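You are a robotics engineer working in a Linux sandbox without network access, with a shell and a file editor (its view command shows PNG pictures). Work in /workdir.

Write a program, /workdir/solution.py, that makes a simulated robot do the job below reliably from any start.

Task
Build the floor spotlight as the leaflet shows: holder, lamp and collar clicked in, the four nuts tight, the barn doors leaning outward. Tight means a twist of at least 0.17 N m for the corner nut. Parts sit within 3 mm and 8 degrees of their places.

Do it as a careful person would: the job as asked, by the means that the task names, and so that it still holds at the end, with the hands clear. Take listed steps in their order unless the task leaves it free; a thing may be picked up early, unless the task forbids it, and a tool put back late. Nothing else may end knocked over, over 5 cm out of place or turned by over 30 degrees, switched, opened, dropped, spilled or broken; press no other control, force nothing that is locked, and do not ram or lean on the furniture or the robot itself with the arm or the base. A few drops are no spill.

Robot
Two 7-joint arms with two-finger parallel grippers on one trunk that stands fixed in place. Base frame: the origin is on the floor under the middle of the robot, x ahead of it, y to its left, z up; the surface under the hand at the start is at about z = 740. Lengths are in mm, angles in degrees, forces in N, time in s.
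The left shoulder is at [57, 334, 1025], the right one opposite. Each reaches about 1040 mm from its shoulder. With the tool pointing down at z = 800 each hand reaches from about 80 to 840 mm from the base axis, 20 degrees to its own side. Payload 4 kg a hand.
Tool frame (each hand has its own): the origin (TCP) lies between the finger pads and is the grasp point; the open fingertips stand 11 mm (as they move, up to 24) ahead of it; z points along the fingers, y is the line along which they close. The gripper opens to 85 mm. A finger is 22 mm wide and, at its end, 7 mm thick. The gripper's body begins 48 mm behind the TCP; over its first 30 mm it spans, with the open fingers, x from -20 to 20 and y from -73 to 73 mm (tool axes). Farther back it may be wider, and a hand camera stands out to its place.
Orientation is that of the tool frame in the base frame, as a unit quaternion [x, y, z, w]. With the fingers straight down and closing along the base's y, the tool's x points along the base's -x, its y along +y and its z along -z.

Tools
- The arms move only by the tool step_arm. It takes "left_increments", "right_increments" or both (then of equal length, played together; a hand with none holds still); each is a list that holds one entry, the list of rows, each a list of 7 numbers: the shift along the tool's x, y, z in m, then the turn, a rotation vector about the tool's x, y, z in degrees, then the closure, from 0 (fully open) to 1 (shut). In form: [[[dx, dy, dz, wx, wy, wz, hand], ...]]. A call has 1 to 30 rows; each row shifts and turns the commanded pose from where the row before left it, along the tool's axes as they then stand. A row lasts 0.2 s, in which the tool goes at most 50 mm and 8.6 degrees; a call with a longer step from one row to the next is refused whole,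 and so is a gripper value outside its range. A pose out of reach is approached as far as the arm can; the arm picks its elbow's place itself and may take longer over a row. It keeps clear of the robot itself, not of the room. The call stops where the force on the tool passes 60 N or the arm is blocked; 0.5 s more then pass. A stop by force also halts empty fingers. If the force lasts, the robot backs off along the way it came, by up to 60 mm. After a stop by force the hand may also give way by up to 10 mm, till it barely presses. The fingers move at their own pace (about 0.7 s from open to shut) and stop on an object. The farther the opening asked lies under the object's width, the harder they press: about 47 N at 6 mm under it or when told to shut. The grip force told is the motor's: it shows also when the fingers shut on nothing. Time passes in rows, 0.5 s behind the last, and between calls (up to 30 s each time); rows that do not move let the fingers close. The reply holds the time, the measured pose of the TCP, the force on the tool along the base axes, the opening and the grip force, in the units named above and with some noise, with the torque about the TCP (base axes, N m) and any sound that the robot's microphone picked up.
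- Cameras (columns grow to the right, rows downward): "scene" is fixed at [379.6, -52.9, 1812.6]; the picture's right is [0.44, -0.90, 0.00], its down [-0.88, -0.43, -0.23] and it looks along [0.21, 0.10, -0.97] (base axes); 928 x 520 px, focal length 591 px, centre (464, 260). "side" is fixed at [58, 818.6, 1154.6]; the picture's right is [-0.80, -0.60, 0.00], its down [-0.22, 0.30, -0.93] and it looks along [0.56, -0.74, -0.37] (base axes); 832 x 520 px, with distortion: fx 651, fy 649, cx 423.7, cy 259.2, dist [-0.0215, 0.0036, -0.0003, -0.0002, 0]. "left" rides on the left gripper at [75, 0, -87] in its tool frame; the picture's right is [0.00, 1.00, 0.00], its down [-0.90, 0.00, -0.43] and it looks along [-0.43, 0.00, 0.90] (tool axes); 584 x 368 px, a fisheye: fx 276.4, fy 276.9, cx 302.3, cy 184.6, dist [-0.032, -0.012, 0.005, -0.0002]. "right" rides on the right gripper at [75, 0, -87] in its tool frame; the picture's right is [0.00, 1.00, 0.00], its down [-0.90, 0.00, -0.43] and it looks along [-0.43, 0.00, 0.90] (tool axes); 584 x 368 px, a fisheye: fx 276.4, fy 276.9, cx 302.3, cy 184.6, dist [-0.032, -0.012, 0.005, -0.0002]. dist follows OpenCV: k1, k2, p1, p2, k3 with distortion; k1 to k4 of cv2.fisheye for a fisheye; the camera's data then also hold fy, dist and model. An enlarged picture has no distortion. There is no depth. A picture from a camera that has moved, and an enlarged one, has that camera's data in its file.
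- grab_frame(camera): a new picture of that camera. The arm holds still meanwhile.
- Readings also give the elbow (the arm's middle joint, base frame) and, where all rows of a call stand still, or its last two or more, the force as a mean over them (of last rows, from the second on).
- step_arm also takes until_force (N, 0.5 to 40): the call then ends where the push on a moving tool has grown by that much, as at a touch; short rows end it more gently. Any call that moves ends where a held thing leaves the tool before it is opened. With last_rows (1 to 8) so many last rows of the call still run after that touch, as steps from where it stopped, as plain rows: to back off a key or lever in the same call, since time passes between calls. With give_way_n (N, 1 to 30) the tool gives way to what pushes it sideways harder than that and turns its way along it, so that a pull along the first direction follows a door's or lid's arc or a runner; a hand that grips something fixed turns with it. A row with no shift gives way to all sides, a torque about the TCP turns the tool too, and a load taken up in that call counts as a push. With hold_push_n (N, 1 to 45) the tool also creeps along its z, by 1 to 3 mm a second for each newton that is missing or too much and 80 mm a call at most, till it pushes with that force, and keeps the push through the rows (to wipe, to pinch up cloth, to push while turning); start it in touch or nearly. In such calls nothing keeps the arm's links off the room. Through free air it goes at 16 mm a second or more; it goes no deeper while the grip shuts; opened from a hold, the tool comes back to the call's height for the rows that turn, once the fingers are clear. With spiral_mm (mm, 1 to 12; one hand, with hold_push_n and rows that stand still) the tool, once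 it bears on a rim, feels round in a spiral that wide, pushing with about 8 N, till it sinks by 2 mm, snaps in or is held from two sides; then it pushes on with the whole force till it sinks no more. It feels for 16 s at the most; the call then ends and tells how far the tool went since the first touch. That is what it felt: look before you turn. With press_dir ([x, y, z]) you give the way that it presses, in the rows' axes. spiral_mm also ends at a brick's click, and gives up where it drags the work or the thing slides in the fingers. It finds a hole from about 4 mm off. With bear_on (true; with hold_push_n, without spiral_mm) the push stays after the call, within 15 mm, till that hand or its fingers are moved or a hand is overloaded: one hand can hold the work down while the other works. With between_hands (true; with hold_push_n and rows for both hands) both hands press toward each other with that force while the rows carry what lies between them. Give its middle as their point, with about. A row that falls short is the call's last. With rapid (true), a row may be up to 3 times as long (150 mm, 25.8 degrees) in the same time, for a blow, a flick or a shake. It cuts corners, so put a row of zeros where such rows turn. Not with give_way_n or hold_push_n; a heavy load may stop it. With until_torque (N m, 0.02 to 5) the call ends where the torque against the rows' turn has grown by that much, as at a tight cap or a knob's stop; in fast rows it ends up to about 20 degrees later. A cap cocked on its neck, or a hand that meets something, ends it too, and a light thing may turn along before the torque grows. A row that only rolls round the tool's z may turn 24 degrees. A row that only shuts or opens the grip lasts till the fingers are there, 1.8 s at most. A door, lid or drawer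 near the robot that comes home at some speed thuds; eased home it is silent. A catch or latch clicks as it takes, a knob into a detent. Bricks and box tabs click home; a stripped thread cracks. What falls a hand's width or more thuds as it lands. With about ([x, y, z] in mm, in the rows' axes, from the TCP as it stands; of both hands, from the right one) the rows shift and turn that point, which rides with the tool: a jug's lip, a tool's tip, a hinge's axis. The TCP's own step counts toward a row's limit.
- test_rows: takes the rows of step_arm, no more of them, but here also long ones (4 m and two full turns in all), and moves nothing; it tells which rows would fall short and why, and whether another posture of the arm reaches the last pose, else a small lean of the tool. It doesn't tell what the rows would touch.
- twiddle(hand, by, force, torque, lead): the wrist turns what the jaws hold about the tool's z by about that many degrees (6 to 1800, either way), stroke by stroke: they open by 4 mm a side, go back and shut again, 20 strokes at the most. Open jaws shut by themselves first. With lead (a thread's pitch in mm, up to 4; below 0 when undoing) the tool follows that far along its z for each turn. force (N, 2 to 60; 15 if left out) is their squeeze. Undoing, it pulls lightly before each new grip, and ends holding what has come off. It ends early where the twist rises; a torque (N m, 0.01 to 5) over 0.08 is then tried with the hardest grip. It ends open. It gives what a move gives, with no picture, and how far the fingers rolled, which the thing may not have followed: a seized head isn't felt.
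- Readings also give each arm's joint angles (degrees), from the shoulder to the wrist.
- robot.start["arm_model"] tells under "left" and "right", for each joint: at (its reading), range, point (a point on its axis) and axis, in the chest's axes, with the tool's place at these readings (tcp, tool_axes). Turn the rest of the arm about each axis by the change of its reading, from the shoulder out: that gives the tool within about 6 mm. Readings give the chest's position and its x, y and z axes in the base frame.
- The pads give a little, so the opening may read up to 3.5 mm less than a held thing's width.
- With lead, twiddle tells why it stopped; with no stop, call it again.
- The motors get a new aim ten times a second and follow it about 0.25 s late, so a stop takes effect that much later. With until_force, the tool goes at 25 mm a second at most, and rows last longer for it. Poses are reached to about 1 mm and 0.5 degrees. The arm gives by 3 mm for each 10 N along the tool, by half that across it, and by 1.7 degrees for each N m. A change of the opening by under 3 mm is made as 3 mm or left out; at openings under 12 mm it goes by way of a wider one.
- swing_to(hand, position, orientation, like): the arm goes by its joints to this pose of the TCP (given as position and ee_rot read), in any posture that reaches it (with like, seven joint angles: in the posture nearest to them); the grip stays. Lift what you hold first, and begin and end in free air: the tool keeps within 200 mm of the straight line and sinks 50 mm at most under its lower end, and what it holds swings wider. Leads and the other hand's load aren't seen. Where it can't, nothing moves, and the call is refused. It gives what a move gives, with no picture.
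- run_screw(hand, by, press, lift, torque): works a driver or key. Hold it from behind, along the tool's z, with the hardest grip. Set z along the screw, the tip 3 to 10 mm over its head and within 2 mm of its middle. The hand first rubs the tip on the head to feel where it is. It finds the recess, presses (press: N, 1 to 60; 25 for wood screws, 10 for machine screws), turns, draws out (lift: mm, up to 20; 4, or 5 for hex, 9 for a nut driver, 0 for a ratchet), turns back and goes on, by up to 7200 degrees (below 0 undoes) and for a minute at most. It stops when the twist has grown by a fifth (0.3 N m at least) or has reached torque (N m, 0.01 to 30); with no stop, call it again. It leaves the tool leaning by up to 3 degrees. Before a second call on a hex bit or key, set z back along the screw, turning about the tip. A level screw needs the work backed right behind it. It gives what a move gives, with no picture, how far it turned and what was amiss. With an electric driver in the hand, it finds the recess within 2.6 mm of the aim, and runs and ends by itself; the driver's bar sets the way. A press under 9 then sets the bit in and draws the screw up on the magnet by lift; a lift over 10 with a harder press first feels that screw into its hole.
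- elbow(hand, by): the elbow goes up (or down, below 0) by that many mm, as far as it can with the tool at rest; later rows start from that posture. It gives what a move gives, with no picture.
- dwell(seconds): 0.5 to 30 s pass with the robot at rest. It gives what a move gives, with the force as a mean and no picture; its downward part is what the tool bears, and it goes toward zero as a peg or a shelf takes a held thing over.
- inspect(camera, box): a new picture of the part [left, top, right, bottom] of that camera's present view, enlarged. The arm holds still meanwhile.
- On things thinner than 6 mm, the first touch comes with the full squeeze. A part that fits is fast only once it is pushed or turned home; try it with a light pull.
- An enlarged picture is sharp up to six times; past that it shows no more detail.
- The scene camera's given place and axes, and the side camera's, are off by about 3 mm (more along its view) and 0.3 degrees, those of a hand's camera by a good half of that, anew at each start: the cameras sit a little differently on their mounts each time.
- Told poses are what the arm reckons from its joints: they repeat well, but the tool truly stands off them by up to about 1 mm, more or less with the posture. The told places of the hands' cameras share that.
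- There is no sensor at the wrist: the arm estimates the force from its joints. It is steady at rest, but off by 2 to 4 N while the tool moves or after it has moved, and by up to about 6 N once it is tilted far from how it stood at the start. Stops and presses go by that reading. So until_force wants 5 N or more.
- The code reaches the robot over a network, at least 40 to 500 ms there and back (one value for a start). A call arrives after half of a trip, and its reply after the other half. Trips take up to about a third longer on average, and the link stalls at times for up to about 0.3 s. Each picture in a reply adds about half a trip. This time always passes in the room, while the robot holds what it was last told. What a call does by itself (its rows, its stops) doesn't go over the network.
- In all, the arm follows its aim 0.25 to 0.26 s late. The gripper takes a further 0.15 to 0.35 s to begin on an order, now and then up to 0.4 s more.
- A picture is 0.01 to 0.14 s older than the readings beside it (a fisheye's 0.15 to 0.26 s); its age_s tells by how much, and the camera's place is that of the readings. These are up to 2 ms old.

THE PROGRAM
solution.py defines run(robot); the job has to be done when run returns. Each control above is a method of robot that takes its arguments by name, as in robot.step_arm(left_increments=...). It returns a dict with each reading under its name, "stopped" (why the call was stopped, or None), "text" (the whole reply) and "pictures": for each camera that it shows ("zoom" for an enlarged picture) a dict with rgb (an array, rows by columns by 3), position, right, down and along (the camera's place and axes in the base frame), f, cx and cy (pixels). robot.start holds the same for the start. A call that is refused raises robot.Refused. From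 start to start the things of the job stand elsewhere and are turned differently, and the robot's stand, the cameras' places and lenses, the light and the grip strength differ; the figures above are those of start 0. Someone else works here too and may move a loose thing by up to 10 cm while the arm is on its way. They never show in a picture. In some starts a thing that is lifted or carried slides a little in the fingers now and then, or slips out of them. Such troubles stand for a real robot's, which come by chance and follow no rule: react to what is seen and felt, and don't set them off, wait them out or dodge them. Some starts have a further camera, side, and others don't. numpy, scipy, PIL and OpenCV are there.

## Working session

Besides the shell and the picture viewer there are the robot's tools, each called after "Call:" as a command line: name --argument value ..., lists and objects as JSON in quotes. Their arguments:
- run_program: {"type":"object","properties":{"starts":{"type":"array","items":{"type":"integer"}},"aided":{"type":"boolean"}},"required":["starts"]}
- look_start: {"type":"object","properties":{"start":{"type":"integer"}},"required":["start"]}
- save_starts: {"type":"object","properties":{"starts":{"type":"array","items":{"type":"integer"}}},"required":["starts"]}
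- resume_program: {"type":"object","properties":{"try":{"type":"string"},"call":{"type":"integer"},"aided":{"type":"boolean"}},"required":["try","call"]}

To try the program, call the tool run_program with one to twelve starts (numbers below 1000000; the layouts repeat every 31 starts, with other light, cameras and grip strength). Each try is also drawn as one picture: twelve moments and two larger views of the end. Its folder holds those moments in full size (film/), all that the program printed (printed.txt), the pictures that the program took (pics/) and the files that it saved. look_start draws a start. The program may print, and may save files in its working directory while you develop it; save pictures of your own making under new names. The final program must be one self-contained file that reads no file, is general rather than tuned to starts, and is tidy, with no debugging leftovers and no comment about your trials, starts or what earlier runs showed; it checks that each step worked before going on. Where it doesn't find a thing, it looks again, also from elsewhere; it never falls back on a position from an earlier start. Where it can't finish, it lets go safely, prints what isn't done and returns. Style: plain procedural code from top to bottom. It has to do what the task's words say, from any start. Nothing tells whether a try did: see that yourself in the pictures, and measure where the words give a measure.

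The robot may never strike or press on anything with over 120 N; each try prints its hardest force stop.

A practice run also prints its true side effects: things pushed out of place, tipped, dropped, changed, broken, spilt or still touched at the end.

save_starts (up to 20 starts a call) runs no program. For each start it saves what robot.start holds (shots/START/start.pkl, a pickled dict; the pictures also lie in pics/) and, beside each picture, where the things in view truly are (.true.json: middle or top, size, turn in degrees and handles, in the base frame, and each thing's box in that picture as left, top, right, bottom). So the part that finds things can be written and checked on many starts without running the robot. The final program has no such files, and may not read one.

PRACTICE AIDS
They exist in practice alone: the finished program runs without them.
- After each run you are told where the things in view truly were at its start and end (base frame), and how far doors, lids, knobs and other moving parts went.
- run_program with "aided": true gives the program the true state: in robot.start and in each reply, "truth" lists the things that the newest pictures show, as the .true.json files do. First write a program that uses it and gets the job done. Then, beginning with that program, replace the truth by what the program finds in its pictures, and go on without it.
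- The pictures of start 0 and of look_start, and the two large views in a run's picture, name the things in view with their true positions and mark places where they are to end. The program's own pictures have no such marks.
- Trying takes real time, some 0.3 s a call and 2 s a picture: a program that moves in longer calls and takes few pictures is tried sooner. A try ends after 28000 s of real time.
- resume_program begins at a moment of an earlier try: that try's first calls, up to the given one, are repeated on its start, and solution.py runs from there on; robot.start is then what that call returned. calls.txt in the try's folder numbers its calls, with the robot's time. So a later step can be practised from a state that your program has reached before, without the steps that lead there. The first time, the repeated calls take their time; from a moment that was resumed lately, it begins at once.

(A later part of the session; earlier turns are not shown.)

Call:
run_program --starts '[314,316,319,321,325,326,335,336,338,339,313,327]'

```text
start 314: the program ran to its end; ended at 2756 s after 1600 calls; force stops 0; side effects: none; picture: runs/044_start314/film.png
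truly, at the start (base frame, mm): spotlight chassis middle [537.0, 258.0, 806.0], turned -59.0 degrees; reflector middle [501.0, 590.0, 755.0], turned -54.0 degrees; spill ring middle [457.0, 679.0, 750.0], turned 133.0 degrees; louvred panel middle [402.0, 389.0, 786.0], turned -75.0 degrees; plain panel middle [443.0, 400.0, 786.0], turned -75.0 degrees; louvred panel middle [483.0, 411.0, 786.0], turned -75.0 degrees; plain panel middle [524.0, 422.0, 786.0], turned -75.0 degrees; lens mount middle [565.0, 43.0, 747.0], turned -153.0 degrees; stepped lens middle [593.0, -159.0, 749.0], turned 165.0 degrees; amber filter middle [602.0, -70.0, 752.0], turned -166.0 degrees; barn door leaf middle [359.0, 332.0, 744.0], turned -132.0 degrees; barn door leaf middle [330.0, 613.0, 744.0], turned -145.0 degrees; barn door leaf middle [664.0, 561.0, 744.0], turned -3.0 degrees; barn door leaf middle [560.0, 485.0, 744.0], turned 175.0 degrees; lamp holder middle [350.0, 422.0, 752.0], turned -58.0 degrees; lamp capsule middle [675.0, 298.0, 747.0], turned -114.0 degrees
truly, at the end (base frame, mm): spotlight chassis middle [537.0, 258.0, 806.0], turned -59.0 degrees; reflector middle [537.0, 258.0, 789.0], turned 172.0 degrees; spill ring middle [537.0, 258.0, 808.0], turned 72.0 degrees; louvred panel middle [498.0, 235.0, 814.0], turned -59.0 degrees; plain panel middle [560.0, 219.0, 814.0], turned 30.0 degrees; louvred panel middle [576.0, 280.0, 814.0], turned -59.0 degrees; plain panel middle [514.0, 296.0, 814.0], turned 31.0 degrees; lens mount middle [538.0, 258.0, 861.0], turned -149.0 degrees; stepped lens middle [539.0, 257.0, 870.0], turned -53.0 degrees; amber filter middle [539.0, 257.0, 892.0], turned -59.0 degrees; barn door leaf middle [577.0, 281.0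, 901.0], turned -59.0 degrees; barn door leaf middle [499.0, 234.0, 901.0], turned 121.0 degrees; barn door leaf middle [514.0, 297.0, 901.0], turned 31.0 degrees; barn door leaf middle [561.0, 218.0, 901.0], turned -149.0 degrees; lamp holder middle [537.0, 258.0, 786.0], turned -131.0 degrees; lamp capsule middle [537.0, 258.0, 809.0], turned -95.0 degrees
reflector: the reflector is not where it was
nut: the part has slipped out
nut: the nut is not where it was
leaf: the leaf could not be gripped
The spotlight is built.
calls 1600 sim 2756 real 3779 cpu 157 steps 20

start 316: the program ran to its end; ended at 2624 s after 1603 calls; force stops 0; side effects: none; picture: runs/044_start316/film.png
truly, at the start (base frame, mm): spotlight chassis middle [617.0, 120.0, 806.0], turned -98.0 degrees; reflector middle [841.0, 377.0, 755.0], turned -66.0 degrees; spill ring middle [661.0, 520.0, 750.0], turned 119.0 degrees; louvred panel middle [519.0, 291.0, 786.0], turned -91.0 degrees; plain panel middle [561.0, 290.0, 786.0], turned -91.0 degrees; louvred panel middle [603.0, 290.0, 786.0], turned -91.0 degrees; plain panel middle [645.0, 289.0, 786.0], turned -91.0 degrees; lens mount middle [714.0, -102.0, 755.0], turned -3.0 degrees; stepped lens middle [775.0, 123.0, 749.0], turned -133.0 degrees; amber filter middle [526.0, -90.0, 752.0], turned -96.0 degrees; barn door leaf middle [777.0, 476.0, 744.0], turned -30.0 degrees; barn door leaf middle [554.0, 467.0, 749.0], turned -100.0 degrees; barn door leaf middle [447.0, 207.0, 744.0], turned -56.0 degrees; barn door leaf middle [705.0, 292.0, 744.0], turned 91.0 degrees; lamp holder middle [779.0, 200.0, 752.0], turned -48.0 degrees; lamp capsule middle [715.0, 418.0, 748.0], turned -5.0 degrees
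truly, at the end (base frame, mm): spotlight chassis middle [617.0, 120.0, 806.0], turned -98.0 degrees; reflector middle [617.0, 119.0, 789.0], turned -74.0 degrees; spill ring middle [616.0, 119.0, 808.0], turned 38.0 degrees; louvred panel middle [572.0, 125.0, 814.0], turned -98.0 degrees; plain panel middle [611.0, 74.0, 814.0], turned -8.0 degrees; louvred panel middle [661.0, 114.0, 814.0], turned -98.0 degrees; plain panel middle [623.0, 164.0, 814.0], turned -8.0 degrees; lens mount middle [617.0, 120.0, 861.0], turned -98.0 degrees; stepped lens middle [617.0, 119.0, 870.0], turned -110.0 degrees; amber filter middle [617.0, 119.0, 892.0], turned -98.0 degrees; barn door leaf middle [572.0, 127.0, 901.0], turned 82.0 degrees; barn door leaf middle [610.0, 74.0, 901.0], turned 172.0 degrees; barn door leaf middle [663.0, 113.0, 901.0], turned -98.0 degrees; barn door leaf middle [623.0, 165.0, 901.0], turned -8.0 degrees; lamp holder middle [617.0, 120.0, 786.0], turned -133.0 degrees; lamp capsule middle [617.0, 120.0, 809.0], turned 49.0 degrees
ring: the part has slipped out
ring: the ring is not where it was
leaf: the part has slipped out
leaf: the leaf is not where it was
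leaf: the leaf is not in its seat
The spotlight is built.
calls 1603 sim 2624 real 3710 cpu 155 steps 20

start 319: the program ran to its end; ended at 2245 s after 1517 calls; force stops 0; side effects: none; picture: runs/044_start319/film.png
truly, at the start (base frame, mm): spotlight chassis middle [572.0, 193.0, 806.0], turned 105.0 degrees; reflector middle [619.0, 589.0, 755.0], turned 7.0 degrees; spill ring middle [528.0, 584.0, 750.0], turned -51.0 degrees; louvred panel middle [427.0, 341.0, 786.0], turned -84.0 degrees; plain panel middle [469.0, 346.0, 786.0], turned -84.0 degrees; louvred panel middle [511.0, 350.0, 786.0], turned -84.0 degrees; plain panel middle [553.0, 354.0, 786.0], turned -84.0 degrees; lens mount middle [689.0, -36.0, 753.0], turned 147.0 degrees; stepped lens middle [386.0, 201.0, 749.0], turned 16.0 degrees; amber filter middle [458.0, -10.0, 752.0], turned 34.0 degrees; barn door leaf middle [399.0, 493.0, 755.0], turned -175.0 degrees; barn door leaf middle [432.0, 593.0, 744.0], turned 84.0 degrees; barn door leaf middle [329.0, 380.0, 744.0], turned 2.0 degrees; barn door leaf middle [470.0, 483.0, 759.0], turned -87.0 degrees; lamp holder middle [583.0, 444.0, 752.0], turned -60.0 degrees; lamp capsule middle [448.0, 244.0, 747.0], turned -149.0 degrees
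truly, at the end (base frame, mm): spotlight chassis middle [572.0, 193.0, 806.0], turned 105.0 degrees; reflector middle [572.0, 192.0, 789.0], turned -52.0 degrees; spill ring middle [571.0, 191.0, 808.0], turned -125.0 degrees; louvred panel middle [615.0, 204.0, 814.0], turned -75.0 degrees; plain panel middle [583.0, 149.0, 814.0], turned 15.0 degrees; louvred panel middle [528.0, 180.0, 814.0], turned -75.0 degrees; plain panel middle [559.0, 235.0, 814.0], turned 15.0 degrees; lens mount middle [572.0, 193.0, 861.0], turned -165.0 degrees; stepped lens middle [572.0, 194.0, 870.0], turned 46.0 degrees; amber filter middle [573.0, 193.0, 892.0], turned 106.0 degrees; barn door leaf middle [616.0, 206.0, 901.0], turned -75.0 degrees; barn door leaf middle [528.0, 181.0, 901.0], turned 105.0 degrees; barn door leaf middle [585.0, 149.0, 901.0], turned -165.0 degrees; barn door leaf middle [560.0, 237.0, 901.0], turned 15.0 degrees; lamp holder middle [572.0, 193.0, 786.0], turned -149.0 degrees; lamp capsule middle [572.0, 193.0, 809.0], turned 23.0 degrees
lens: the lens is not where it was
The spotlight is built.
calls 1517 sim 2245 real 3193 cpu 156 steps 20

start 321: the program ran to its end; ended at 1164 s after 470 calls; force stops 0; side effects: none; picture: runs/044_start321/film.png
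truly, at the start (base frame, mm): spotlight chassis middle [568.0, -62.0, 806.0], turned 170.0 degrees; reflector middle [634.0, 190.0, 755.0], turned -148.0 degrees; spill ring middle [449.0, 284.0, 750.0], turned 164.0 degrees; louvred panel middle [464.0, 82.0, 786.0], turned -90.0 degrees; plain panel middle [506.0, 82.0, 786.0], turned -90.0 degrees; louvred panel middle [548.0, 82.0, 786.0], turned -90.0 degrees; plain panel middle [590.0, 82.0, 786.0], turned -90.0 degrees; lens mount middle [640.0, -251.0, 754.0], turned 105.0 degrees; stepped lens middle [727.0, -387.0, 749.0], turned -80.0 degrees; amber filter middle [434.0, -300.0, 752.0], turned 175.0 degrees; barn door leaf middle [397.0, -60.0, 744.0], turned -67.0 degrees; barn door leaf middle [701.0, 389.0, 744.0], turned -99.0 degrees; barn door leaf middle [763.0, 293.0, 744.0], turned -120.0 degrees; barn door leaf middle [627.0, 295.0, 744.0], turned -83.0 degrees; lamp holder middle [450.0, -235.0, 752.0], turned 114.0 degrees; lamp capsule middle [721.0, 59.0, 747.0], turned 172.0 degrees
truly, at the end (base frame, mm): spotlight chassis middle [568.0, -62.0, 806.0], turned 170.0 degrees; reflector middle [568.0, -61.0, 789.0], turned -157.0 degrees; spill ring middle [449.0, 284.0, 750.0], turned 164.0 degrees; louvred panel middle [464.0, 82.0, 786.0], turned -90.0 degrees; plain panel middle [506.0, 82.0, 786.0], turned -90.0 degrees; louvred panel middle [548.0, 82.0, 786.0], turned -90.0 degrees; plain panel middle [590.0, 82.0, 786.0], turned -90.0 degrees; lens mount middle [640.0, -251.0, 754.0], turned 105.0 degrees; stepped lens middle [727.0, -387.0, 749.0], turned -80.0 degrees; amber filter middle [434.0, -300.0, 752.0], turned 175.0 degrees; barn door leaf middle [397.0, -60.0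, 744.0], turned -67.0 degrees; barn door leaf middle [701.0, 389.0, 744.0], turned -99.0 degrees; barn door leaf middle [763.0, 293.0, 744.0], turned -120.0 degrees; barn door leaf middle [627.0, 295.0, 744.0], turned -83.0 degrees; lamp holder middle [568.0, -61.0, 786.0], turned 42.0 degrees; lamp capsule middle [573.0, -15.0, 782.0], turned 91.0 degrees
lamp: the lamp is not where it was
lamp: there is no way to take a lamp to its seat
lamp: there is no way to take a lamp to its seat
lamp: there is no way to take a lamp to its seat
lamp: there is no way to take a lamp to its seat
lamp: there is no way to take a lamp to its seat
lamp: there is no way to take a lamp to its seat
lamp: there is no way to take a lamp to its seat
lamp: there is no way to take a lamp to its seat
lamp: there is no way to take a lamp to its seat
lamp: there is no way to take a lamp to its seat
lamp: there is no way to take a lamp to its seat
lamp: there is no way to take a lamp to its seat
Not done: lamp, ring, louvred panel, louvred panel, plain panel, plain panel, mount, nut, nut, nut, nut, lens, collar, filter, leaf, leaf, leaf, leaf
calls 470 sim 1164 real 1621 cpu 649 steps 2

start 325: the program ran to its end; ended at 2501 s after 1611 calls; force stops 0; side effects: none; picture: runs/044_start325/film.png
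truly, at the start (base frame, mm): spotlight chassis middle [548.0, 36.0, 806.0], turned -84.0 degrees; reflector middle [674.0, 362.0, 755.0], turned 28.0 degrees; spill ring middle [380.0, 450.0, 750.0], turned 148.0 degrees; louvred panel middle [450.0, 228.0, 786.0], turned -90.0 degrees; plain panel middle [492.0, 228.0, 786.0], turned -90.0 degrees; louvred panel middle [534.0, 228.0, 786.0], turned -90.0 degrees; plain panel middle [576.0, 228.0, 786.0], turned -90.0 degrees; lens mount middle [595.0, -144.0, 755.0], turned -98.0 degrees; stepped lens middle [405.0, 5.0, 749.0], turned -171.0 degrees; amber filter middle [462.0, -269.0, 752.0], turned 95.0 degrees; barn door leaf middle [700.0, 538.0, 744.0], turned -20.0 degrees; barn door leaf middle [375.0, 91.0, 744.0], turned -91.0 degrees; barn door leaf middle [783.0, 355.0, 744.0], turned 144.0 degrees; barn door leaf middle [719.0, 67.0, 744.0], turned 63.0 degrees; lamp holder middle [549.0, 470.0, 752.0], turned 12.0 degrees; lamp capsule middle [587.0, 304.0, 747.0], turned -131.0 degrees
truly, at the end (base frame, mm): spotlight chassis middle [548.0, 36.0, 806.0], turned -84.0 degrees; reflector middle [548.0, 36.0, 789.0], turned -56.0 degrees; spill ring middle [549.0, 36.0, 808.0], turned 140.0 degrees; louvred panel middle [592.0, 41.0, 814.0], turned -84.0 degrees; plain panel middle [553.0, -9.0, 814.0], turned 6.0 degrees; louvred panel middle [504.0, 31.0, 814.0], turned -84.0 degrees; plain panel middle [544.0, 81.0, 814.0], turned 6.0 degrees; lens mount middle [548.0, 37.0, 861.0], turned 6.0 degrees; stepped lens middle [548.0, 37.0, 870.0], turned -91.0 degrees; amber filter middle [548.0, 38.0, 892.0], turned -84.0 degrees; barn door leaf middle [502.0, 33.0, 901.0], turned 96.0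 degrees; barn door leaf middle [594.0, 41.0, 901.0], turned -84.0 degrees; barn door leaf middle [543.0, 83.0, 901.0], turned 6.0 degrees; barn door leaf middle [552.0, -9.0, 901.0], turned -174.0 degrees; lamp holder middle [548.0, 36.0, 786.0], turned -56.0 degrees; lamp capsule middle [548.0, 36.0, 809.0], turned -84.0 degrees
lamp: the lamp could not be gripped
nut: the part has slipped out
nut: the nut is not where it was
nut: the part has slipped out
nut: the nut is not where it was
collar: the part has slipped out
collar: the collar is not where it was
The spotlight is built.
calls 1611 sim 2501 real 3500 cpu 146 steps 20

start 326: the program ran to its end; ended at 2549 s after 1588 calls; force stops 0; side effects: none; picture: runs/044_start326/film.png
truly, at the start (base frame, mm): spotlight chassis middle [440.0, 472.0, 806.0], turned -51.0 degrees; reflector middle [210.0, 499.0, 755.0], turned -47.0 degrees; spill ring middle [149.0, 791.0, 750.0], turned -59.0 degrees; louvred panel middle [239.0, 547.0, 786.0], turned -51.0 degrees; plain panel middle [271.0, 574.0, 786.0], turned -51.0 degrees; louvred panel middle [304.0, 600.0, 786.0], turned -51.0 degrees; plain panel middle [337.0, 627.0, 786.0], turned -51.0 degrees; lens mount middle [802.0, 299.0, 747.0], turned 76.0 degrees; stepped lens middle [367.0, 333.0, 749.0], turned -108.0 degrees; amber filter middle [528.0, 350.0, 752.0], turned -54.0 degrees; barn door leaf middle [72.0, 709.0, 744.0], turned 54.0 degrees; barn door leaf middle [296.0, 459.0, 744.0], turned -47.0 degrees; barn door leaf middle [343.0, 901.0, 744.0], turned -103.0 degrees; barn door leaf middle [480.0, 628.0, 744.0], turned -6.0 degrees; lamp holder middle [300.0, 697.0, 752.0], turned -89.0 degrees; lamp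 capsule middle [381.0, 679.0, 747.0], turned 5.0 degrees
truly, at the end (base frame, mm): spotlight chassis middle [439.0, 472.0, 806.0], turned -51.0 degrees; reflector middle [440.0, 473.0, 789.0], turned -53.0 degrees; spill ring middle [439.0, 473.0, 808.0], turned -67.0 degrees; louvred panel middle [405.0, 443.0, 814.0], turned 129.0 degrees; plain panel middle [468.0, 438.0, 814.0], turned -141.0 degrees; louvred panel middle [473.0, 501.0, 814.0], turned 129.0 degrees; plain panel middle [411.0, 508.0, 814.0], turned -141.0 degrees; lens mount middle [440.0, 472.0, 861.0], turned 40.0 degrees; stepped lens middle [440.0, 473.0, 870.0], turned -142.0 degrees; amber filter middle [440.0, 473.0, 892.0], turned -50.0 degrees; barn door leaf middle [468.0, 437.0, 901.0], turned -140.0 degrees; barn door leaf middle [404.0, 443.0, 901.0], turned 130.0 degrees; barn door leaf middle [475.0, 502.0, 901.0], turned -50.0 degrees; barn door leaf middle [411.0, 508.0, 901.0], turned 40.0 degrees; lamp holder middle [439.0, 472.0, 786.0], turned 174.0 degrees; lamp capsule middle [439.0, 472.0, 809.0], turned 94.0 degrees
collar: the collar has not clicked
The spotlight is built.
calls 1588 sim 2549 real 3695 cpu 265 steps 20

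start 335: the program ran to its end; ended at 2764 s after 1801 calls; force stops 0; side effects: none; picture: runs/044_start335/film.png
truly, at the start (base frame, mm): spotlight chassis middle [583.0, -38.0, 806.0], turned -165.0 degrees; reflector middle [647.0, 354.0, 755.0], turned -105.0 degrees; spill ring middle [806.0, 315.0, 750.0], turned -164.0 degrees; louvred panel middle [567.0, 145.0, 786.0], turned -96.0 degrees; plain panel middle [609.0, 141.0, 786.0], turned -96.0 degrees; louvred panel middle [651.0, 136.0, 786.0], turned -96.0 degrees; plain panel middle [692.0, 131.0, 786.0], turned -96.0 degrees; lens mount middle [745.0, -281.0, 754.0], turned -96.0 degrees; stepped lens middle [488.0, -450.0, 749.0], turned -161.0 degrees; amber filter middle [562.0, -305.0, 752.0], turned -84.0 degrees; barn door leaf middle [823.0, 40.0, 744.0], turned 10.0 degrees; barn door leaf middle [721.0, 463.0, 744.0], turned 168.0 degrees; barn door leaf middle [509.0, 180.0, 746.0], turned 55.0 degrees; barn door leaf middle [814.0, -63.0, 744.0], turned -92.0 degrees; lamp holder middle [611.0, 213.0, 752.0], turned 170.0 degrees; lamp capsule middle [851.0, 129.0, 747.0], turned -52.0 degrees
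truly, at the end (base frame, mm): spotlight chassis middle [584.0, -38.0, 806.0], turned -165.0 degrees; reflector middle [584.0, -37.0, 789.0], turned -90.0 degrees; spill ring middle [585.0, -38.0, 808.0], turned 121.0 degrees; louvred panel middle [595.0, -80.0, 814.0], turned -165.0 degrees; plain panel middle [540.0, -50.0, 814.0], turned -75.0 degrees; louvred panel middle [573.0, 6.0, 814.0], turned 15.0 degrees; plain panel middle [627.0, -27.0, 814.0], turned -75.0 degrees; lens mount middle [584.0, -37.0, 861.0], turned -75.0 degrees; stepped lens middle [585.0, -37.0, 870.0], turned 1.0 degrees; amber filter middle [584.0, -37.0, 892.0], turned -166.0 degrees; barn door leaf middle [573.0, 7.0, 901.0], turned 14.0 degrees; barn door leaf middle [596.0, -82.0, 901.0], turned -166.0 degrees; barn door leaf middle [629.0, -26.0, 901.0], turned -76.0 degrees; barn door leaf middle [540.0, -48.0, 901.0], turned 104.0 degrees; lamp holder middle [584.0, -38.0, 786.0], turned -86.0 degrees; lamp capsule middle [584.0, -38.0, 809.0], turned 17.0 degrees
The spotlight is built.
calls 1801 sim 2764 real 3804 cpu 177 steps 20

start 336: the program ran to its end; ended at 2491 s after 1536 calls; force stops 0; side effects: none; picture: runs/044_start336/film.png
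truly, at the start (base frame, mm): spotlight chassis middle [612.0, 143.0, 806.0], turned -129.0 degrees; reflector middle [689.0, 427.0, 755.0], turned 125.0 degrees; spill ring middle [834.0, 432.0, 750.0], turned -37.0 degrees; louvred panel middle [472.0, 306.0, 786.0], turned -86.0 degrees; plain panel middle [514.0, 309.0, 786.0], turned -86.0 degrees; louvred panel middle [555.0, 312.0, 786.0], turned -86.0 degrees; plain panel middle [597.0, 315.0, 786.0], turned -86.0 degrees; lens mount middle [694.0, -60.0, 755.0], turned -84.0 degrees; stepped lens middle [478.0, -38.0, 749.0], turned -93.0 degrees; amber filter middle [636.0, -334.0, 752.0], turned -40.0 degrees; barn door leaf middle [447.0, 157.0, 744.0], turned 59.0 degrees; barn door leaf middle [801.0, 535.0, 744.0], turned -30.0 degrees; barn door leaf middle [495.0, 570.0, 744.0], turned -154.0 degrees; barn door leaf middle [426.0, 210.0, 748.0], turned 5.0 degrees; lamp holder middle [749.0, 274.0, 752.0], turned -12.0 degrees; lamp capsule middle [647.0, 511.0, 747.0], turned 178.0 degrees
truly, at the end (base frame, mm): spotlight chassis middle [612.0, 143.0, 806.0], turned -129.0 degrees; reflector middle [613.0, 143.0, 789.0], turned 101.0 degrees; spill ring middle [613.0, 142.0, 808.0], turned -78.0 degrees; louvred panel middle [647.0, 114.0, 814.0], turned 51.0 degrees; plain panel middle [584.0, 107.0, 814.0], turned -39.0 degrees; louvred panel middle [577.0, 171.0, 814.0], turned 51.0 degrees; plain panel middle [640.0, 178.0, 814.0], turned -39.0 degrees; lens mount middle [613.0, 144.0, 861.0], turned -39.0 degrees; stepped lens middle [613.0, 144.0, 870.0], turned 4.0 degrees; amber filter middle [613.0, 143.0, 892.0], turned -128.0 degrees; barn door leaf middle [577.0, 172.0,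 901.0], turned 52.0 degrees; barn door leaf middle [584.0, 108.0, 901.0], turned 142.0 degrees; barn door leaf middle [648.0, 115.0, 901.0], turned -128.0 degrees; barn door leaf middle [641.0, 180.0, 901.0], turned -38.0 degrees; lamp holder middle [612.0, 143.0, 786.0], turned -80.0 degrees; lamp capsule middle [612.0, 143.0, 809.0], turned 105.0 degrees
ring: the ring is not where it was
The spotlight is built.
calls 1536 sim 2491 real 3635 cpu 154 steps 20

start 338: the program ran to its end; ended at 2509 s after 1687 calls; force stops 0; side effects: none; picture: runs/044_start338/film.png
truly, at the start (base frame, mm): spotlight chassis middle [608.0, 38.0, 806.0], turned -97.0 degrees; reflector middle [550.0, 374.0, 755.0], turned 178.0 degrees; spill ring middle [749.0, 254.0, 750.0], turned 168.0 degrees; louvred panel middle [444.0, 199.0, 786.0], turned -96.0 degrees; plain panel middle [485.0, 195.0, 786.0], turned -96.0 degrees; louvred panel middle [527.0, 191.0, 786.0], turned -96.0 degrees; plain panel middle [569.0, 187.0, 786.0], turned -96.0 degrees; lens mount middle [629.0, -189.0, 755.0], turned -4.0 degrees; stepped lens middle [341.0, -419.0, 749.0], turned -72.0 degrees; amber filter middle [424.0, -328.0, 752.0], turned -140.0 degrees; barn door leaf middle [746.0, 421.0, 744.0], turned -2.0 degrees; barn door leaf middle [550.0, 486.0, 744.0], turned -155.0 degrees; barn door leaf middle [661.0, 296.0, 744.0], turned -82.0 degrees; barn door leaf middle [446.0, 412.0, 744.0], turned 0.0 degrees; lamp holder middle [811.0, 342.0, 752.0], turned -168.0 degrees; lamp capsule middle [675.0, 156.0, 747.0], turned -124.0 degrees
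truly, at the end (base frame, mm): spotlight chassis middle [608.0, 38.0, 806.0], turned -98.0 degrees; reflector middle [608.0, 38.0, 789.0], turned 6.0 degrees; spill ring middle [608.0, 37.0, 808.0], turned 67.0 degrees; louvred panel middle [652.0, 32.0, 814.0], turned -98.0 degrees; plain panel middle [602.0, -7.0, 814.0], turned -8.0 degrees; louvred panel middle [563.0, 43.0, 814.0], turned -98.0 degrees; plain panel middle [613.0, 82.0, 814.0], turned -8.0 degrees; lens mount middle [608.0, 38.0, 861.0], turned -8.0 degrees; stepped lens middle [607.0, 38.0, 870.0], turned 53.0 degrees; amber filter middle [608.0, 38.0, 892.0], turned -98.0 degrees; barn door leaf middle [562.0, 44.0, 901.0], turned 82.0 degrees; barn door leaf middle [653.0, 31.0, 901.0], turned -98.0 degrees; barn door leaf middle [602.0, -8.0, 901.0], turned 172.0 degrees; barn door leaf middle [614.0, 83.0, 901.0], turned -8.0 degrees; lamp holder middle [608.0, 38.0, 786.0], turned -175.0 degrees; lamp capsule middle [608.0, 38.0, 809.0], turned -44.0 degrees
leaf: the leaf is not where it was
The spotlight is built.
calls 1687 sim 2509 real 3643 cpu 156 steps 20

start 339: the program ran to its end; ended at 2195 s after 1409 calls; force stops 0; side effects: none; picture: runs/044_start339/film.png
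truly, at the start (base frame, mm): spotlight chassis middle [577.0, -114.0, 806.0], turned 179.0 degrees; reflector middle [818.0, 159.0, 755.0], turned -25.0 degrees; spill ring middle [855.0, 297.0, 750.0], turned 1.0 degrees; louvred panel middle [565.0, 54.0, 786.0], turned -98.0 degrees; plain panel middle [607.0, 48.0, 786.0], turned -98.0 degrees; louvred panel middle [648.0, 42.0, 786.0], turned -98.0 degrees; plain panel middle [690.0, 37.0, 786.0], turned -98.0 degrees; lens mount middle [744.0, -361.0, 755.0], turned 8.0 degrees; stepped lens middle [859.0, -474.0, 749.0], turned -72.0 degrees; amber filter middle [471.0, -358.0, 752.0], turned -42.0 degrees; barn door leaf middle [501.0, 225.0, 744.0], turned -126.0 degrees; barn door leaf middle [599.0, 312.0, 744.0], turned -127.0 degrees; barn door leaf middle [684.0, 341.0, 744.0], turned 177.0 degrees; barn door leaf middle [813.0, 78.0, 752.0], turned -170.0 degrees; lamp holder middle [741.0, -70.0, 752.0], turned 117.0 degrees; lamp capsule middle [783.0, -211.0, 747.0], turned 122.0 degrees
truly, at the end (base frame, mm): spotlight chassis middle [577.0, -114.0, 806.0], turned 179.0 degrees; reflector middle [578.0, -114.0, 789.0], turned 5.0 degrees; spill ring middle [577.0, -114.0, 808.0], turned -91.0 degrees; louvred panel middle [577.0, -158.0, 814.0], turned 179.0 degrees; plain panel middle [622.0, -115.0, 814.0], turned -91.0 degrees; louvred panel middle [578.0, -69.0, 814.0], turned -1.0 degrees; plain panel middle [532.0, -114.0, 814.0], turned -91.0 degrees; lens mount middle [577.0, -115.0, 861.0], turned -1.0 degrees; stepped lens middle [577.0, -115.0, 870.0], turned -74.0 degrees; amber filter middle [577.0, -115.0, 892.0], turned 180.0 degrees; barn door leaf middle [577.0, -69.0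, 901.0], turned -1.0 degrees; barn door leaf middle [576.0, -161.0, 901.0], turned 179.0 degrees; barn door leaf middle [623.0, -116.0, 901.0], turned -91.0 degrees; barn door leaf middle [531.0, -114.0, 901.0], turned 89.0 degrees; lamp holder middle [577.0, -114.0, 786.0], turned -155.0 degrees; lamp capsule middle [577.0, -114.0, 809.0], turned -35.0 degrees
The spotlight is built.
calls 1409 sim 2195 real 3290 cpu 109 steps 20

start 313: the program ran to its end; ended at 2496 s after 1667 calls; force stops 0; side effects: none; picture: runs/044_start313/film.png
truly, at the start (base frame, mm): spotlight chassis middle [519.0, 363.0, 806.0], turned -50.0 degrees; reflector middle [571.0, 571.0, 755.0], turned 69.0 degrees; spill ring middle [459.0, 755.0, 750.0], turned 172.0 degrees; louvred panel middle [371.0, 544.0, 786.0], turned -59.0 degrees; plain panel middle [407.0, 565.0, 786.0], turned -59.0 degrees; louvred panel middle [443.0, 587.0, 786.0], turned -59.0 degrees; plain panel middle [479.0, 608.0, 786.0], turned -59.0 degrees; lens mount middle [765.0, 341.0, 755.0], turned 36.0 degrees; stepped lens middle [683.0, 67.0, 749.0], turned 102.0 degrees; amber filter middle [708.0, 195.0, 752.0], turned -13.0 degrees; barn door leaf middle [431.0, 479.0, 744.0], turned 26.0 degrees; barn door leaf middle [287.0, 570.0, 744.0], turned -42.0 degrees; barn door leaf middle [559.0, 796.0, 744.0], turned -30.0 degrees; barn door leaf middle [328.0, 796.0, 744.0], turned -18.0 degrees; lamp holder middle [577.0, 892.0, 752.0], turned 127.0 degrees; lamp capsule middle [393.0, 661.0, 752.0], turned -66.0 degrees
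truly, at the end (base frame, mm): spotlight chassis middle [519.0, 362.0, 806.0], turned -50.0 degrees; reflector middle [520.0, 362.0, 789.0], turned 17.0 degrees; spill ring middle [520.0, 363.0, 808.0], turned -146.0 degrees; louvred panel middle [484.0, 333.0, 814.0], turned 130.0 degrees; plain panel middle [549.0, 328.0, 814.0], turned -140.0 degrees; louvred panel middle [554.0, 391.0, 814.0], turned 130.0 degrees; plain panel middle [491.0, 397.0, 814.0], turned -140.0 degrees; lens mount middle [519.0, 363.0, 861.0], turned 130.0 degrees; stepped lens middle [519.0, 363.0, 870.0], turned 54.0 degrees; amber filter middle [519.0, 363.0, 892.0], turned -50.0 degrees; barn door leaf middle [483.0, 334.0, 901.0], turned 130.0 degrees; barn door leaf middle [548.0, 327.0, 901.0], turned -140.0 degrees; barn door leaf middle [490.0, 399.0, 901.0], turned 40.0 degrees; barn door leaf middle [555.0, 392.0, 901.0], turned -50.0 degrees; lamp holder middle [519.0, 362.0, 786.0], turned 30.0 degrees; lamp capsule middle [519.0, 362.0, 809.0], turned 76.0 degrees
reflector: the reflector is not where it was
lamp: the lamp could not be gripped
collar: the collar has slipped
collar: the collar is not where it was
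The spotlight is built.
calls 1667 sim 2496 real 3533 cpu 183 steps 20

start 327: the program ran to its end; ended at 3376 s after 1733 calls; force stops 0; side effects: none; picture: runs/044_start327/film.png
truly, at the start (base frame, mm): spotlight chassis middle [629.0, 180.0, 806.0], turned -78.0 degrees; reflector middle [621.0, 463.0, 755.0], turned 85.0 degrees; spill ring middle [619.0, 601.0, 750.0], turned -119.0 degrees; louvred panel middle [451.0, 297.0, 786.0], turned -77.0 degrees; plain panel middle [492.0, 307.0, 786.0], turned -77.0 degrees; louvred panel middle [533.0, 316.0, 786.0], turned -77.0 degrees; plain panel middle [574.0, 326.0, 786.0], turned -77.0 degrees; lens mount middle [667.0, -13.0, 753.0], turned 9.0 degrees; stepped lens middle [524.0, -62.0, 749.0], turned -96.0 degrees; amber filter middle [803.0, -159.0, 752.0], turned -22.0 degrees; barn door leaf middle [386.0, 313.0, 746.0], turned 25.0 degrees; barn door leaf middle [363.0, 533.0, 744.0], turned -113.0 degrees; barn door leaf middle [469.0, 424.0, 774.0], turned 103.0 degrees; barn door leaf middle [774.0, 505.0, 744.0], turned -151.0 degrees; lamp holder middle [739.0, 326.0, 752.0], turned -137.0 degrees; lamp capsule middle [744.0, 223.0, 747.0], turned 142.0 degrees
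truly, at the end (base frame, mm): spotlight chassis middle [629.0, 180.0, 806.0], turned -78.0 degrees; reflector middle [629.0, 180.0, 789.0], turned 24.0 degrees; spill ring middle [629.0, 181.0, 808.0], turned -92.0 degrees; louvred panel middle [672.0, 190.0, 814.0], turned -78.0 degrees; plain panel middle [638.0, 136.0, 814.0], turned 12.0 degrees; louvred panel middle [584.0, 171.0, 814.0], turned -78.0 degrees; plain panel middle [619.0, 224.0, 814.0], turned 12.0 degrees; lens mount middle [629.0, 181.0, 861.0], turned 102.0 degrees; stepped lens middle [629.0, 181.0, 870.0], turned 6.0 degrees; amber filter middle [629.0, 181.0, 892.0], turned -78.0 degrees; barn door leaf middle [673.0, 191.0, 901.0], turned -77.0 degrees; barn door leaf middle [618.0, 225.0, 901.0], turned 13.0 degrees; barn door leaf middle [731.0, 132.0, 746.0], turned -174.0 degrees; barn door leaf middle [584.0, 171.0, 901.0], turned 103.0 degrees; lamp holder middle [629.0, 180.0, 786.0], turned 173.0 degrees; lamp capsule middle [629.0, 180.0, 809.0], turned 48.0 degrees
leaf: the leaf will not go in
leaf: the leaf is not where it was
leaf: there is no way to take a leaf to its seat
leaf: there is no way to take a leaf to its seat
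leaf: there is no way to take a leaf to its seat
leaf: there is no way to take a leaf to its seat
leaf: there is no way to take a leaf to its seat
leaf: there is no way to take a leaf to its seat
leaf: there is no way to take a leaf to its seat
leaf: there is no way to take a leaf to its seat
leaf: there is no way to take a leaf to its seat
leaf: there is no way to take a leaf to its seat
leaf: there is no way to take a leaf to its seat
leaf: there is no way to take a leaf to its seat
leaf: there is no way to take a leaf to its seat
Not done: leaf
calls 1733 sim 3376 real 4461 cpu 294 steps 19
```

```bash
cd /workdir && cat dev/p9_seat.py
```

```text
# ---------------------------------------------------------------- seating a part

def rise_for(step):
    """How far above its seat a part is clear of all that is built."""
    return max(step["entry"] + (20 if step["kind"] == "nut" else 14), 151 - step["seat"][2, 3])


def ways_to_seat(step, grips, without, hands=HANDS):
    poses = shift(z=step["proud"]) @ seat_of(step) @ likes(step["kind"])
    return ways_to_hold(step["kind"], poses, grips, without, rise_for(step) - step["proud"], hands)


def over_seat(step, height):
    """The pose of the hand that holds its part so high above the seat."""
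    return shift(z=height) @ seat_of(step) @ step["like"] @ state["hold"]["grip"]["frame"]


def call_witness(drop):
    """Brings the free hand near the one that holds a part. Returns that hand with each pose from which it is to look."""
    hand = other_than(state["hold"]["hand"])
    poses = witness_poses(hand, state["hold"]["thing"], drop)
    if poses:
        set_grip(hand, 85)
        travel(hand, poses[0])
        refine_assembly(hand)
    return [(hand, pose) for pose in poses]


def bearings(step, thing, hand, witnesses):
    """Pictures of the part with its host, from the witnesses and from the hand. The first corrects the host's pose;
    the others are brought to agree with it on where the host is."""
    host, pictures = of_kind(step["host"])[0], []
    mouth = carry(seat_of(step), Z * (step["entry"] + SHAPES[step["kind"]]["points"][:, 2].min()))
    for eye, pose in witnesses + [(hand, tool(hand))] * (not witnesses or in_view(hand, mouth)):
        if rows_between(tool(eye), pose) > 0.3:
            travel(eye, pose)
        picture = look(eye, (centre_of(thing) + mouth) / 2, max(65, radius_of(SHAPES[step["kind"]]) + 32))
        seen, score = locate(host, [picture], 3, (1.5, 1.5, 1.5 if pictures else 0.5, 0.1, 0.1, 0.2 if pictures else 1.5), swivel=0)
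        if enough(score) and pictures:
            pictures.append({**picture, "pose": host["pose"] @ inv(seen) @ picture["pose"]})
        elif enough(score):
            move(host, seen)
        pictures = pictures or [picture]
    return pictures


def sight_in_hand(pictures):
    """The pose and score of the part in the hand. Several pictures also show one that has swung round between the pads."""
    hand, thing = state["hold"]["hand"], state["hold"]["thing"]
    if len(pictures) == 1:
        return locate(thing, pictures, 2, (0.3, 0.5, 0.25, 0.4, 0.4, 1), slide_axes(hand), 0)
    pads, held, sights = tool(hand) @ shift(z=18), thing["pose"], []
    for swung in (0, 30, -30, 60, -60):
        if not sights or sights[0][1] < 0.55:
            thing["pose"] = pads @ turn_y(swung) @ inv(pads) @ held
            pose, score = locate(thing, pictures, 9, (2, 2, 2, 2, 2, 4), slide_axes(hand), 20)
            sights.append((pose, score - (0.08 if swung else 0)))
    thing["pose"] = held
    return max(sights, key=lambda sight: sight[1])


def line_up(step):
    """Brings the part in the hand close over its seat and measures it against its host. Returns the witnesses."""
    hold = state["hold"]
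    hand, thing, rise = hold["hand"], hold["thing"], rise_for(step)
    hover = over_seat(step, rise)
    aside = raised(hand, shift(*unit(hover[:3, 0] * (1, 1, 0)) * -65) @ hover, 0) if step["kind"] in ("mount", "collar") else None
    travel(hand, hover if aside is None else aside)
    check_hold()
    seen = step["kind"] not in FLAT and sees_assembly(hand)
    if seen:
        line(hand, over_seat(step, rise))
        line(hand, over_seat(step, min(rise, step["entry"] + 20)), 5, until_force=10)
        carry_along()
    witnesses = call_witness(rise) if step.get("missed") or not seen else []
    pose, score = sight_in_hand(bearings(step, thing, hand, witnesses))
    if enough(score):
        hold["grip"] = {**hold["grip"], "frame": inv(pose) @ tool(hand)}
    if not gripped(hand, hold["grip"]) \
            or not ways_to_hold(step["kind"], [shift(z=step["proud"]) @ seat_of(step) @ step["like"]], [hold["grip"]], [thing], 0, [hand]):
        line(hand, shift(z=max(0, hover[2, 3] - tool(hand)[2, 3])) @ state["aim"][hand], 10)
        raise Trouble("the %s sits badly in the hand" % step["kind"])
    return witnesses


def feel_in(step):
    """Lowers the part in the hand till it bears on something, and tries a little to one side each time that this is the rim.
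    Returns how far it stays above its place."""
    hand, goal, depth = state["hold"]["hand"], over_seat(step, step["proud"]), step["entry"] - step["proud"]
    line(hand, shift(z=max(tool(hand)[2, 3] - goal[2, 3], depth + 8)) @ goal)
    line(hand, shift(z=depth + 6) @ goal, 3, until_force=8)
    rim = goal[2, 3] + depth - 1.6
    for count in range(0 if tool(hand)[2, 3] > rim + 10 else 3 if step["snug"] else 14):
        aim = shift(*carry(turn_z(137.5 * count), X * 0.45 * np.sqrt(count))) @ goal
        above, inside, below = (shift(z=height) @ aim for height in (depth + 3, depth - 7, -11))
        line(hand, above)
        follow(hand, straight(state["aim"][hand], inside, 1.3) + straight(inside, below, max(1.5, depth / 20)), until_force=6)
        if step["snug"] and state["clicks"] < step["clicks"]:
            rim = max(rim, tool(hand)[2, 3] - 1.8)
            press(hand, [state["aim"][hand]] * 8, 22, spiral_mm=2.5)
            relieve(hand)
        if tool(hand)[2, 3] < rim or state["clicks"] >= step["clicks"] > 0 or not gripped(hand, state["hold"]["grip"]):
            break
    for _ in range(3):
        height = tool(hand)[2, 3]
        if goal[2, 3] + 1.3 < height < rim and gripped(hand, state["hold"]["grip"]):
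            line(hand, shift(z=goal[2, 3] - height - 13) @ state["aim"][hand], max(1.5, depth / 25), until_force=9)
        if tool(hand)[2, 3] > height - 0.3:
            break
    carry_along()
    return tool(hand)[2, 3] - goal[2, 3]


def put_home(step, way):
    """Puts the part in the hand into its seat and lets go."""
    hold = state["hold"]
    hand, step["like"] = hold["hand"], inv(shift(z=step["proud"]) @ seat_of(step)) @ way["pose"]
    witnesses = line_up(step)
    short = feel_in(step)
    if gripped(hand, hold["grip"]) and short > max(2.4, (step["entry"] - step["proud"]) / 2):
        line(hand, shift(z=max(rise_for(step) - step["proud"] - short, 5)) @ state["aim"][hand], 8)
        step["missed"] = step.get("missed", 0) + 1
        if step["missed"] % 3 == 0:
            park(other_than(hand))
            put_aside()
        raise Trouble("the %s will not go in" % step["kind"])
    state["hold"] = None
    open_and_leave(hand, hold["grip"])
    check_seat(step, hold["thing"], hand, witnesses[-1:], -step["proud"] - 2.5 < short < 2)


def check_seat(step, thing, hand, witnesses, felt_home):
    """Looks whether the part lies in its seat. If so, it is from now on one with the chassis."""
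    pictures, let_go = bearings(step, thing, hand, witnesses), thing["pose"]
    seat, foot = seat_of(step) @ step["like"], Z * (SHAPES[step["kind"]]["points"][:, 2].min() + step["entry"] / 2)
    sagged = [shift(z=step["proud"]) @ seat @ shift(*foot) @ turn_x(-tilt) @ shift(*-foot) for tilt in {0, step["sag"] / 2, step["sag"]}]
    sights = []
    for thing["pose"] in sagged + [let_go]:
        sights.append(locate(thing, pictures, 0, (1, 1, 1.5, 1.5, 1.5, 1.5)))
    pose, score = max(sights, key=lambda sight: sight[1])
    off = carry(pose, foot) - carry(seat, foot)
    slack = 3.7 if felt_home else 2.4
    looks_home = norm(off[:2]) < 1.25 * slack and -slack < off[2] < step["proud"] + slack and angle_between(pose[:3, 2], seat[:3, 2]) < 3.5 + step["sag"]
    if not (looks_home and enough(score + (0.1 if felt_home else -0.15)) or state["clicks"] >= step["clicks"] > 0):
        step["missed"] = step.get("missed", 0) + 1
        pose, score = max((pose, score), locate(thing, pictures, 15, (3, 3, 3, 6, 6, 6), slide_axes(hand), 35), key=lambda sight: sight[1])
        if not enough(score - 0.1):
            lose(thing)
        thing.update(pose=pose, views=[], unsure=False)
        raise Trouble("the %s is not in its seat" % step["kind"])
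    thing.update(pose=pose if step["kind"] == "leaf" else seat, seat=step["seat"] @ step["like"])
    step["part"] = thing


def centre_on(hand, part, height):
    """Corrects the place of a seated part that stands so high above its seat."""
    refine_assembly(hand)
    seat = part["pose"]
    part["pose"] = shift(z=height) @ seat
    picture = look(hand, centre_of(part), radius_of(SHAPES[part["kind"]]) + 20)
    pose, score = locate(part, [picture], 2, (1, 1, 0.4, 0.2, 0.2, 1), swivel=0)
    part["pose"] = shift(*(pose - seat)[:2, 3]) @ seat if enough(score) else seat


def click_in(step):
    """Pushes the seated part straight down with the fingertips, ever harder, till it clicks."""
    part, (top, width) = step["part"], step["push"]
    grips = [{"frame": shift(z=top + step["proud"]) @ turn_z(45) @ DOWN @ turn_y(lean) @ shift(z=-tip_of(width)),
              "width": width, "cost": abs(lean) / 3} for lean in (0, 3, -3, 6, -6, 10, -10)]
    ways = ways_to_hold(step["kind"], part["pose"] @ likes(step["kind"]), grips, [part], 20)
    if not ways:
        raise Trouble("the %s cannot be pushed" % step["kind"])
    way = min(ways, key=lambda way: way["cost"] + way["grip"]["cost"] + norm(centre_of(part) - state["shoulder"][way["hand"]]) / 25)
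    hand, frame = way["hand"], inv(part["pose"]) @ way["pose"] @ way["grip"]["frame"]
    park(other_than(hand))
    set_grip(hand, width)
    travel(hand, shift(z=20) @ part["pose"] @ frame)
    centre_on(hand, part, step["proud"])
    goal = part["pose"] @ frame
    for above in (12, 7, 4):
        line(hand, shift(z=above) @ goal)
    line(hand, shift(z=-8) @ goal, 3, until_force=6)
    lean = np.zeros(3)
    for force in np.repeat((12, 18, 24, 30, 35, 40, 45), 2):
        drift = (goal - tool(hand))[:3, 3] * (1, 1, 0)
        lean += drift
        if press(hand, between(state["aim"][hand], shift(*drift) @ state["aim"][hand], 6), force)["stopped"]:
            lean[:] = 0
            break
        if state["clicks"] >= step["clicks"]:
            break
    line(hand, shift(*(Z * 0.75 * reading(hand, "ft_force")[2] - lean)) @ state["aim"][hand], 6)
    relieve(hand)
    line(hand, shift(z=25) @ state["aim"][hand], 10)
    if state["clicks"] < step["clicks"]:
        step["pushed"] = step.get("pushed", 0) + 1
        if step["pushed"] % 3 == 0 and not step["done"]:
            del step["part"], part["seat"]
        raise Trouble("the %s has not clicked" % step["kind"])


def stroke_for(nut):
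    """The hand that can best turn the nut clockwise by rolling its wrist, and its poses on the way, relative to the nut.
    It leans only as far as its reach demands."""
    points, boxes, best = obstacles(centre_of(nut), [nut]), hand_boxes(22.4, 29), (np.inf,)
    for hand in HANDS:
        outward = centre_of(nut) - state["shoulder"][hand]
        for lean in range(16):
            pivot = shift(*carry(nut["pose"], Z * (10.2 + lean / 25))) @ turn_z(heading(outward)) @ turn_y(-lean)
            tools = np.array([pivot @ turn_z(-yaw) @ DOWN @ shift(z=3.8 - lean / 25 - tip_of(22.4)) for yaw in range(0, 360, 8)])
            strains = strain(hand, shift(z=8) @ tools) + (np.abs(joints_for(hand, tools)[:, 5]) > 135)
            runs = ndimage.label([cost < 1.2 and room(pose, boxes, points) > 0.5 for pose, cost in zip(tools, strains)] * 2)[0]
            run = np.flatnonzero(runs == np.bincount(runs, minlength=2)[1:].argmax() + 1)[:37] % len(tools)
            cost = 30 / max(len(run), 1) + lean / 5 + strains.min() + norm(outward) / 1000
            if len(run) > 9 and cost < best[0]:
                best = cost, hand, inv(nut["pose"]) @ tools[run]
    if best[0] == np.inf:
        raise Trouble("the nut cannot be turned")
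    return best[1:]


def holds_twist(hand, poses):
    """Rolls the hand through the poses with open fingers, then with the hardest grip. Tells whether the nut adds the twist asked for."""
    idle = [follow(hand, [pose])[hand + "_torque"][2] for pose in poses[1:]]
    follow(hand, poses[::-2])
    set_grip(hand, 0)
    twists = sorted(follow(hand, [pose])[hand + "_torque"][2] for pose in poses[1:])
    return np.mean(twists[len(twists) // 2:]) - np.mean(idle) > TIGHT + 0.02


def tighten(step):
    """Screws the nut down, stroke by stroke, till it lies on the mount and is tight. The long strokes are made
    with a light grip, which slips before the chassis turns."""
    nut, tight = step["part"], False
    hand, frames = stroke_for(nut)
    park(other_than(hand))
    set_grip(hand, 29)
    travel(hand, nut["pose"] @ frames[0] @ shift(z=-30))
    height = max(0, step["proud"] - step.setdefault("turns", 0))
    centre_on(hand, nut, height)
    goal, most = shift(z=height) @ nut["pose"] @ frames[0], max(step["turns"] + 2, step["proud"] + 3)
    line(hand, goal @ shift(z=-16))
    line(hand, goal, 4, until_force=8)
    if rows_between(tool(hand), goal, 4) > 1:
        line(hand, goal @ shift(z=-25), 12)
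        raise Trouble("the fingers do not get round the nut")
    while step["turns"] < most:
        poses = list(shift(z=max(0, step["proud"] - step["turns"] - 0.7)) @ nut["pose"] @ frames)
        stroke = poses[::3]
        if step["turns"] > step["proud"]:
            tight, stroke = holds_twist(hand, poses[:9]), poses[9::3]
            if tight:
                break
        set_grip(hand, 19.5)
        if follow(hand, stroke)["stopped"] or not gripped(hand, {"width": 22.4}):
            break
        step["turns"] += (len(poses[::3]) - 1) * 24 / 360
        set_grip(hand, 29)
        follow(hand, poses[::3][::-1])
        raise_elbow(hand)
    open_and_leave(hand, {"width": 21}, 25)
    refine_assembly(hand)
    pose, score = locate(nut, [look(hand, centre_of(nut), 30)], 0, (0.5, 0.5, 3, 0.5, 0.5, 1))
    if not tight or not enough(score) or pose[2, 3] > nut["pose"][2, 3] + 3:
        raise Trouble("the nut is not tight")


# ---------------------------------------------------------------- the job

def plan_for(step):
    """The best part for the step, and the way to get it to its seat."""
    kind, hold, best = step["kind"], state["hold"], ({"cost": np.inf}, None)
    direct = ways_to_seat(step, [hold["grip"]], [hold["thing"]], [hold["hand"]]) if hold else []
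    if direct:
        return {"cost": 0, "last": direct[0]}, hold["thing"]
    for thing in [hold["thing"]] if hold else loose(kind):
        if hold:
            firsts = [{"hand": hold["hand"], "grip": hold["grip"], "cost": 0, "index": -1}]
        else:
            firsts = ways_to_hold(kind, thing["pose"] @ likes(kind), grips_of(kind), [thing], lift_for(thing))
        plan = route(thing, firsts, ways_to_seat(step, grips_of(kind), [thing]))
        awkward = price(plan["first"]) if "first" in plan else np.inf
        awkward += len(state["failed"]) - len(state["slid"]) - (0 if kind in ("leaf", "filter") else 5)
        worth = min(2 * awkward - 7, (6 if "first" in plan else 12) + 3 * state["troubles"])
        if not hold and awkward > 5 and (slide := slide_for(thing))["cost"] < worth:
            plan = {**slide, "cost": slide["cost"] + 20}
        plan["cost"] -= 3 * bool(thing.get("views")) + 30 * aboard(thing)
        if plan["cost"] < best[0]["cost"]:
            best = plan, thing
    return best


def fetch(step):
    """Does the next action that brings a part nearer to the step's seat."""
    if not state["hold"]:
        if state["look at"]:
            return study(state["look at"].pop(0), 150)
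        if not loose(step["kind"]):
            return seek(step["kind"])
        for thing in loose(step["kind"]):
            if thing.get("unsure"):
                return make_sure(thing)
    state["refuted"] = []
    plan, thing = plan_for(step)
    if thing is None:
        if state["hold"]:
            put_aside()
        for thing in loose(step["kind"]):
            thing["unsure"] = True
        vary_grips(step["kind"])
        raise Trouble("there is no way to take a %s to its seat" % step["kind"])
    if not state["hold"]:
        way, views = plan["first"], thing.setdefault("views", [])
        hand, goal = way["hand"], way["pose"] @ way["grip"]["frame"]
        park(other_than(hand))
        if len(views) < 3 and not any(hand == other and norm(turn_vector(inv(view) @ goal)) < 35 for other, view in views):
            set_grip(hand, 70)
            travel(hand, viewpoint(hand, goal))
            refine(hand, thing)
            views.append((hand, goal))
        elif "slide" in plan:
            slide_clear(thing, plan)
        else:
            pick_up(thing, way)
    elif "last" in plan:
        park(other_than(state["hold"]["hand"]))
        put_home(step, plan["last"])
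    elif "down" in plan:
        set_down(plan["down"])
    else:
        pass_over(plan)


def recover():
    """Eases the hands after trouble, and notes a part that has slipped out of them."""
    call("dwell", seconds=2)
    for hand in HANDS:
        relieve(hand)
    hold = state["hold"]
    if hold and not gripped(hold["hand"], hold["grip"]):
        carry_along()
        hold["grip"] = {**hold["grip"], "width": set_grip(hold["hand"], 0)}
        if hold["grip"]["width"] > 0.9:
            put_aside()
        else:
            back = hold["came from"] - tool(hold["hand"])[:3, 3]
            move(hold["thing"], shift(*unit(back) * min(norm(back), 70)) @ hold["thing"]["pose"])
        state["hold"] = None
        lose(hold["thing"])


def advance(step):
    """Does the next action that the step calls for. A part that has sprung out of its catch is clicked in again first.
    What the mount hid on the table is looked at once it is gone."""
    sprung = [other for other in state["steps"] if other["done"] and state["clicks"] < other["clicks"]]
    if state["astray"]:
        regain_assembly()
    elif sprung and not step["push"] and not state["hold"]:
        click_in(sprung[-1])
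    elif "part" not in step:
        fetch(step)
    elif state["clicks"] < step["clicks"]:
        click_in(step)
    else:
        if step["kind"] == "nut":
            tighten(step)
        step["done"] = True
        if step["kind"] == "mount" and not of_kind("rest"):
            state["look at"] = [np.append(pose[:2, 3], TABLE) for kind, pose in state["haunts"] if kind == "mount"][:1]


def begin(robot):
    pictures = robot.start["pictures"]
    state.update(robot=robot, readings=dict(robot.start), things=[], refuted=[], haunts=[], grips={}, hold=None, clicks=0, troubles=0,
                 astray=False, correction=dict.fromkeys(HANDS, np.eye(4)), closure=dict.fromkeys(HANDS, 0.0))
    state["look at"] = []
    state["steps"] = [{**step, "clicks": sum(bool(other["push"]) for other in STEPS[:index + 1]) * bool(step["push"]), "done": False}
                      for index, step in enumerate(STEPS)]
    state["shoulder"] = {hand: np.array(robot.start["chest position"]) + (60, 330 * SIDE[hand], 0) for hand in HANDS}
    state["aim"] = {hand: tool(hand) for hand in HANDS}
    state["lenses"] = {"scene": pictures["scene"], **{hand: {**pictures[hand], "mount": inv(tool(hand)) @ camera_pose(pictures[hand])} for hand in HANDS}}
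    for hand in HANDS:
        calibrate(hand)
    find_chassis()


def work_at(step):
    """Acts till the step is done or has gone wrong too often."""
    state.update(troubles=0, failed=[], slid=[])
    troubled = False
    for _ in range(100):
        try:
            if troubled:
                recover()
            troubled = False
            advance(step)
        except (Trouble, state["robot"].Refused) as trouble:
            print("%s: %s" % (step["kind"], trouble))
            state["troubles"], troubled = state["troubles"] + 1, True
        if step["done"] or state["troubles"] > 12:
            return


def build():
    """Takes the steps in their order, and goes no further than one that cannot be done."""
    for step in state["steps"]:
        if not step["done"]:
            work_at(step)
        if not step["done"]:
            return


def run(robot):
    try:
        begin(robot)
        build()
        if state["hold"]:
            put_aside()
        for hand in HANDS:
            park(hand)
    except (Trouble, robot.Refused) as trouble:
        print(trouble)
    left = [step["kind"] for step in state["steps"] if not step["done"]]
    print("Not done: " + ", ".join(left) if left else "The spotlight is built.")
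```

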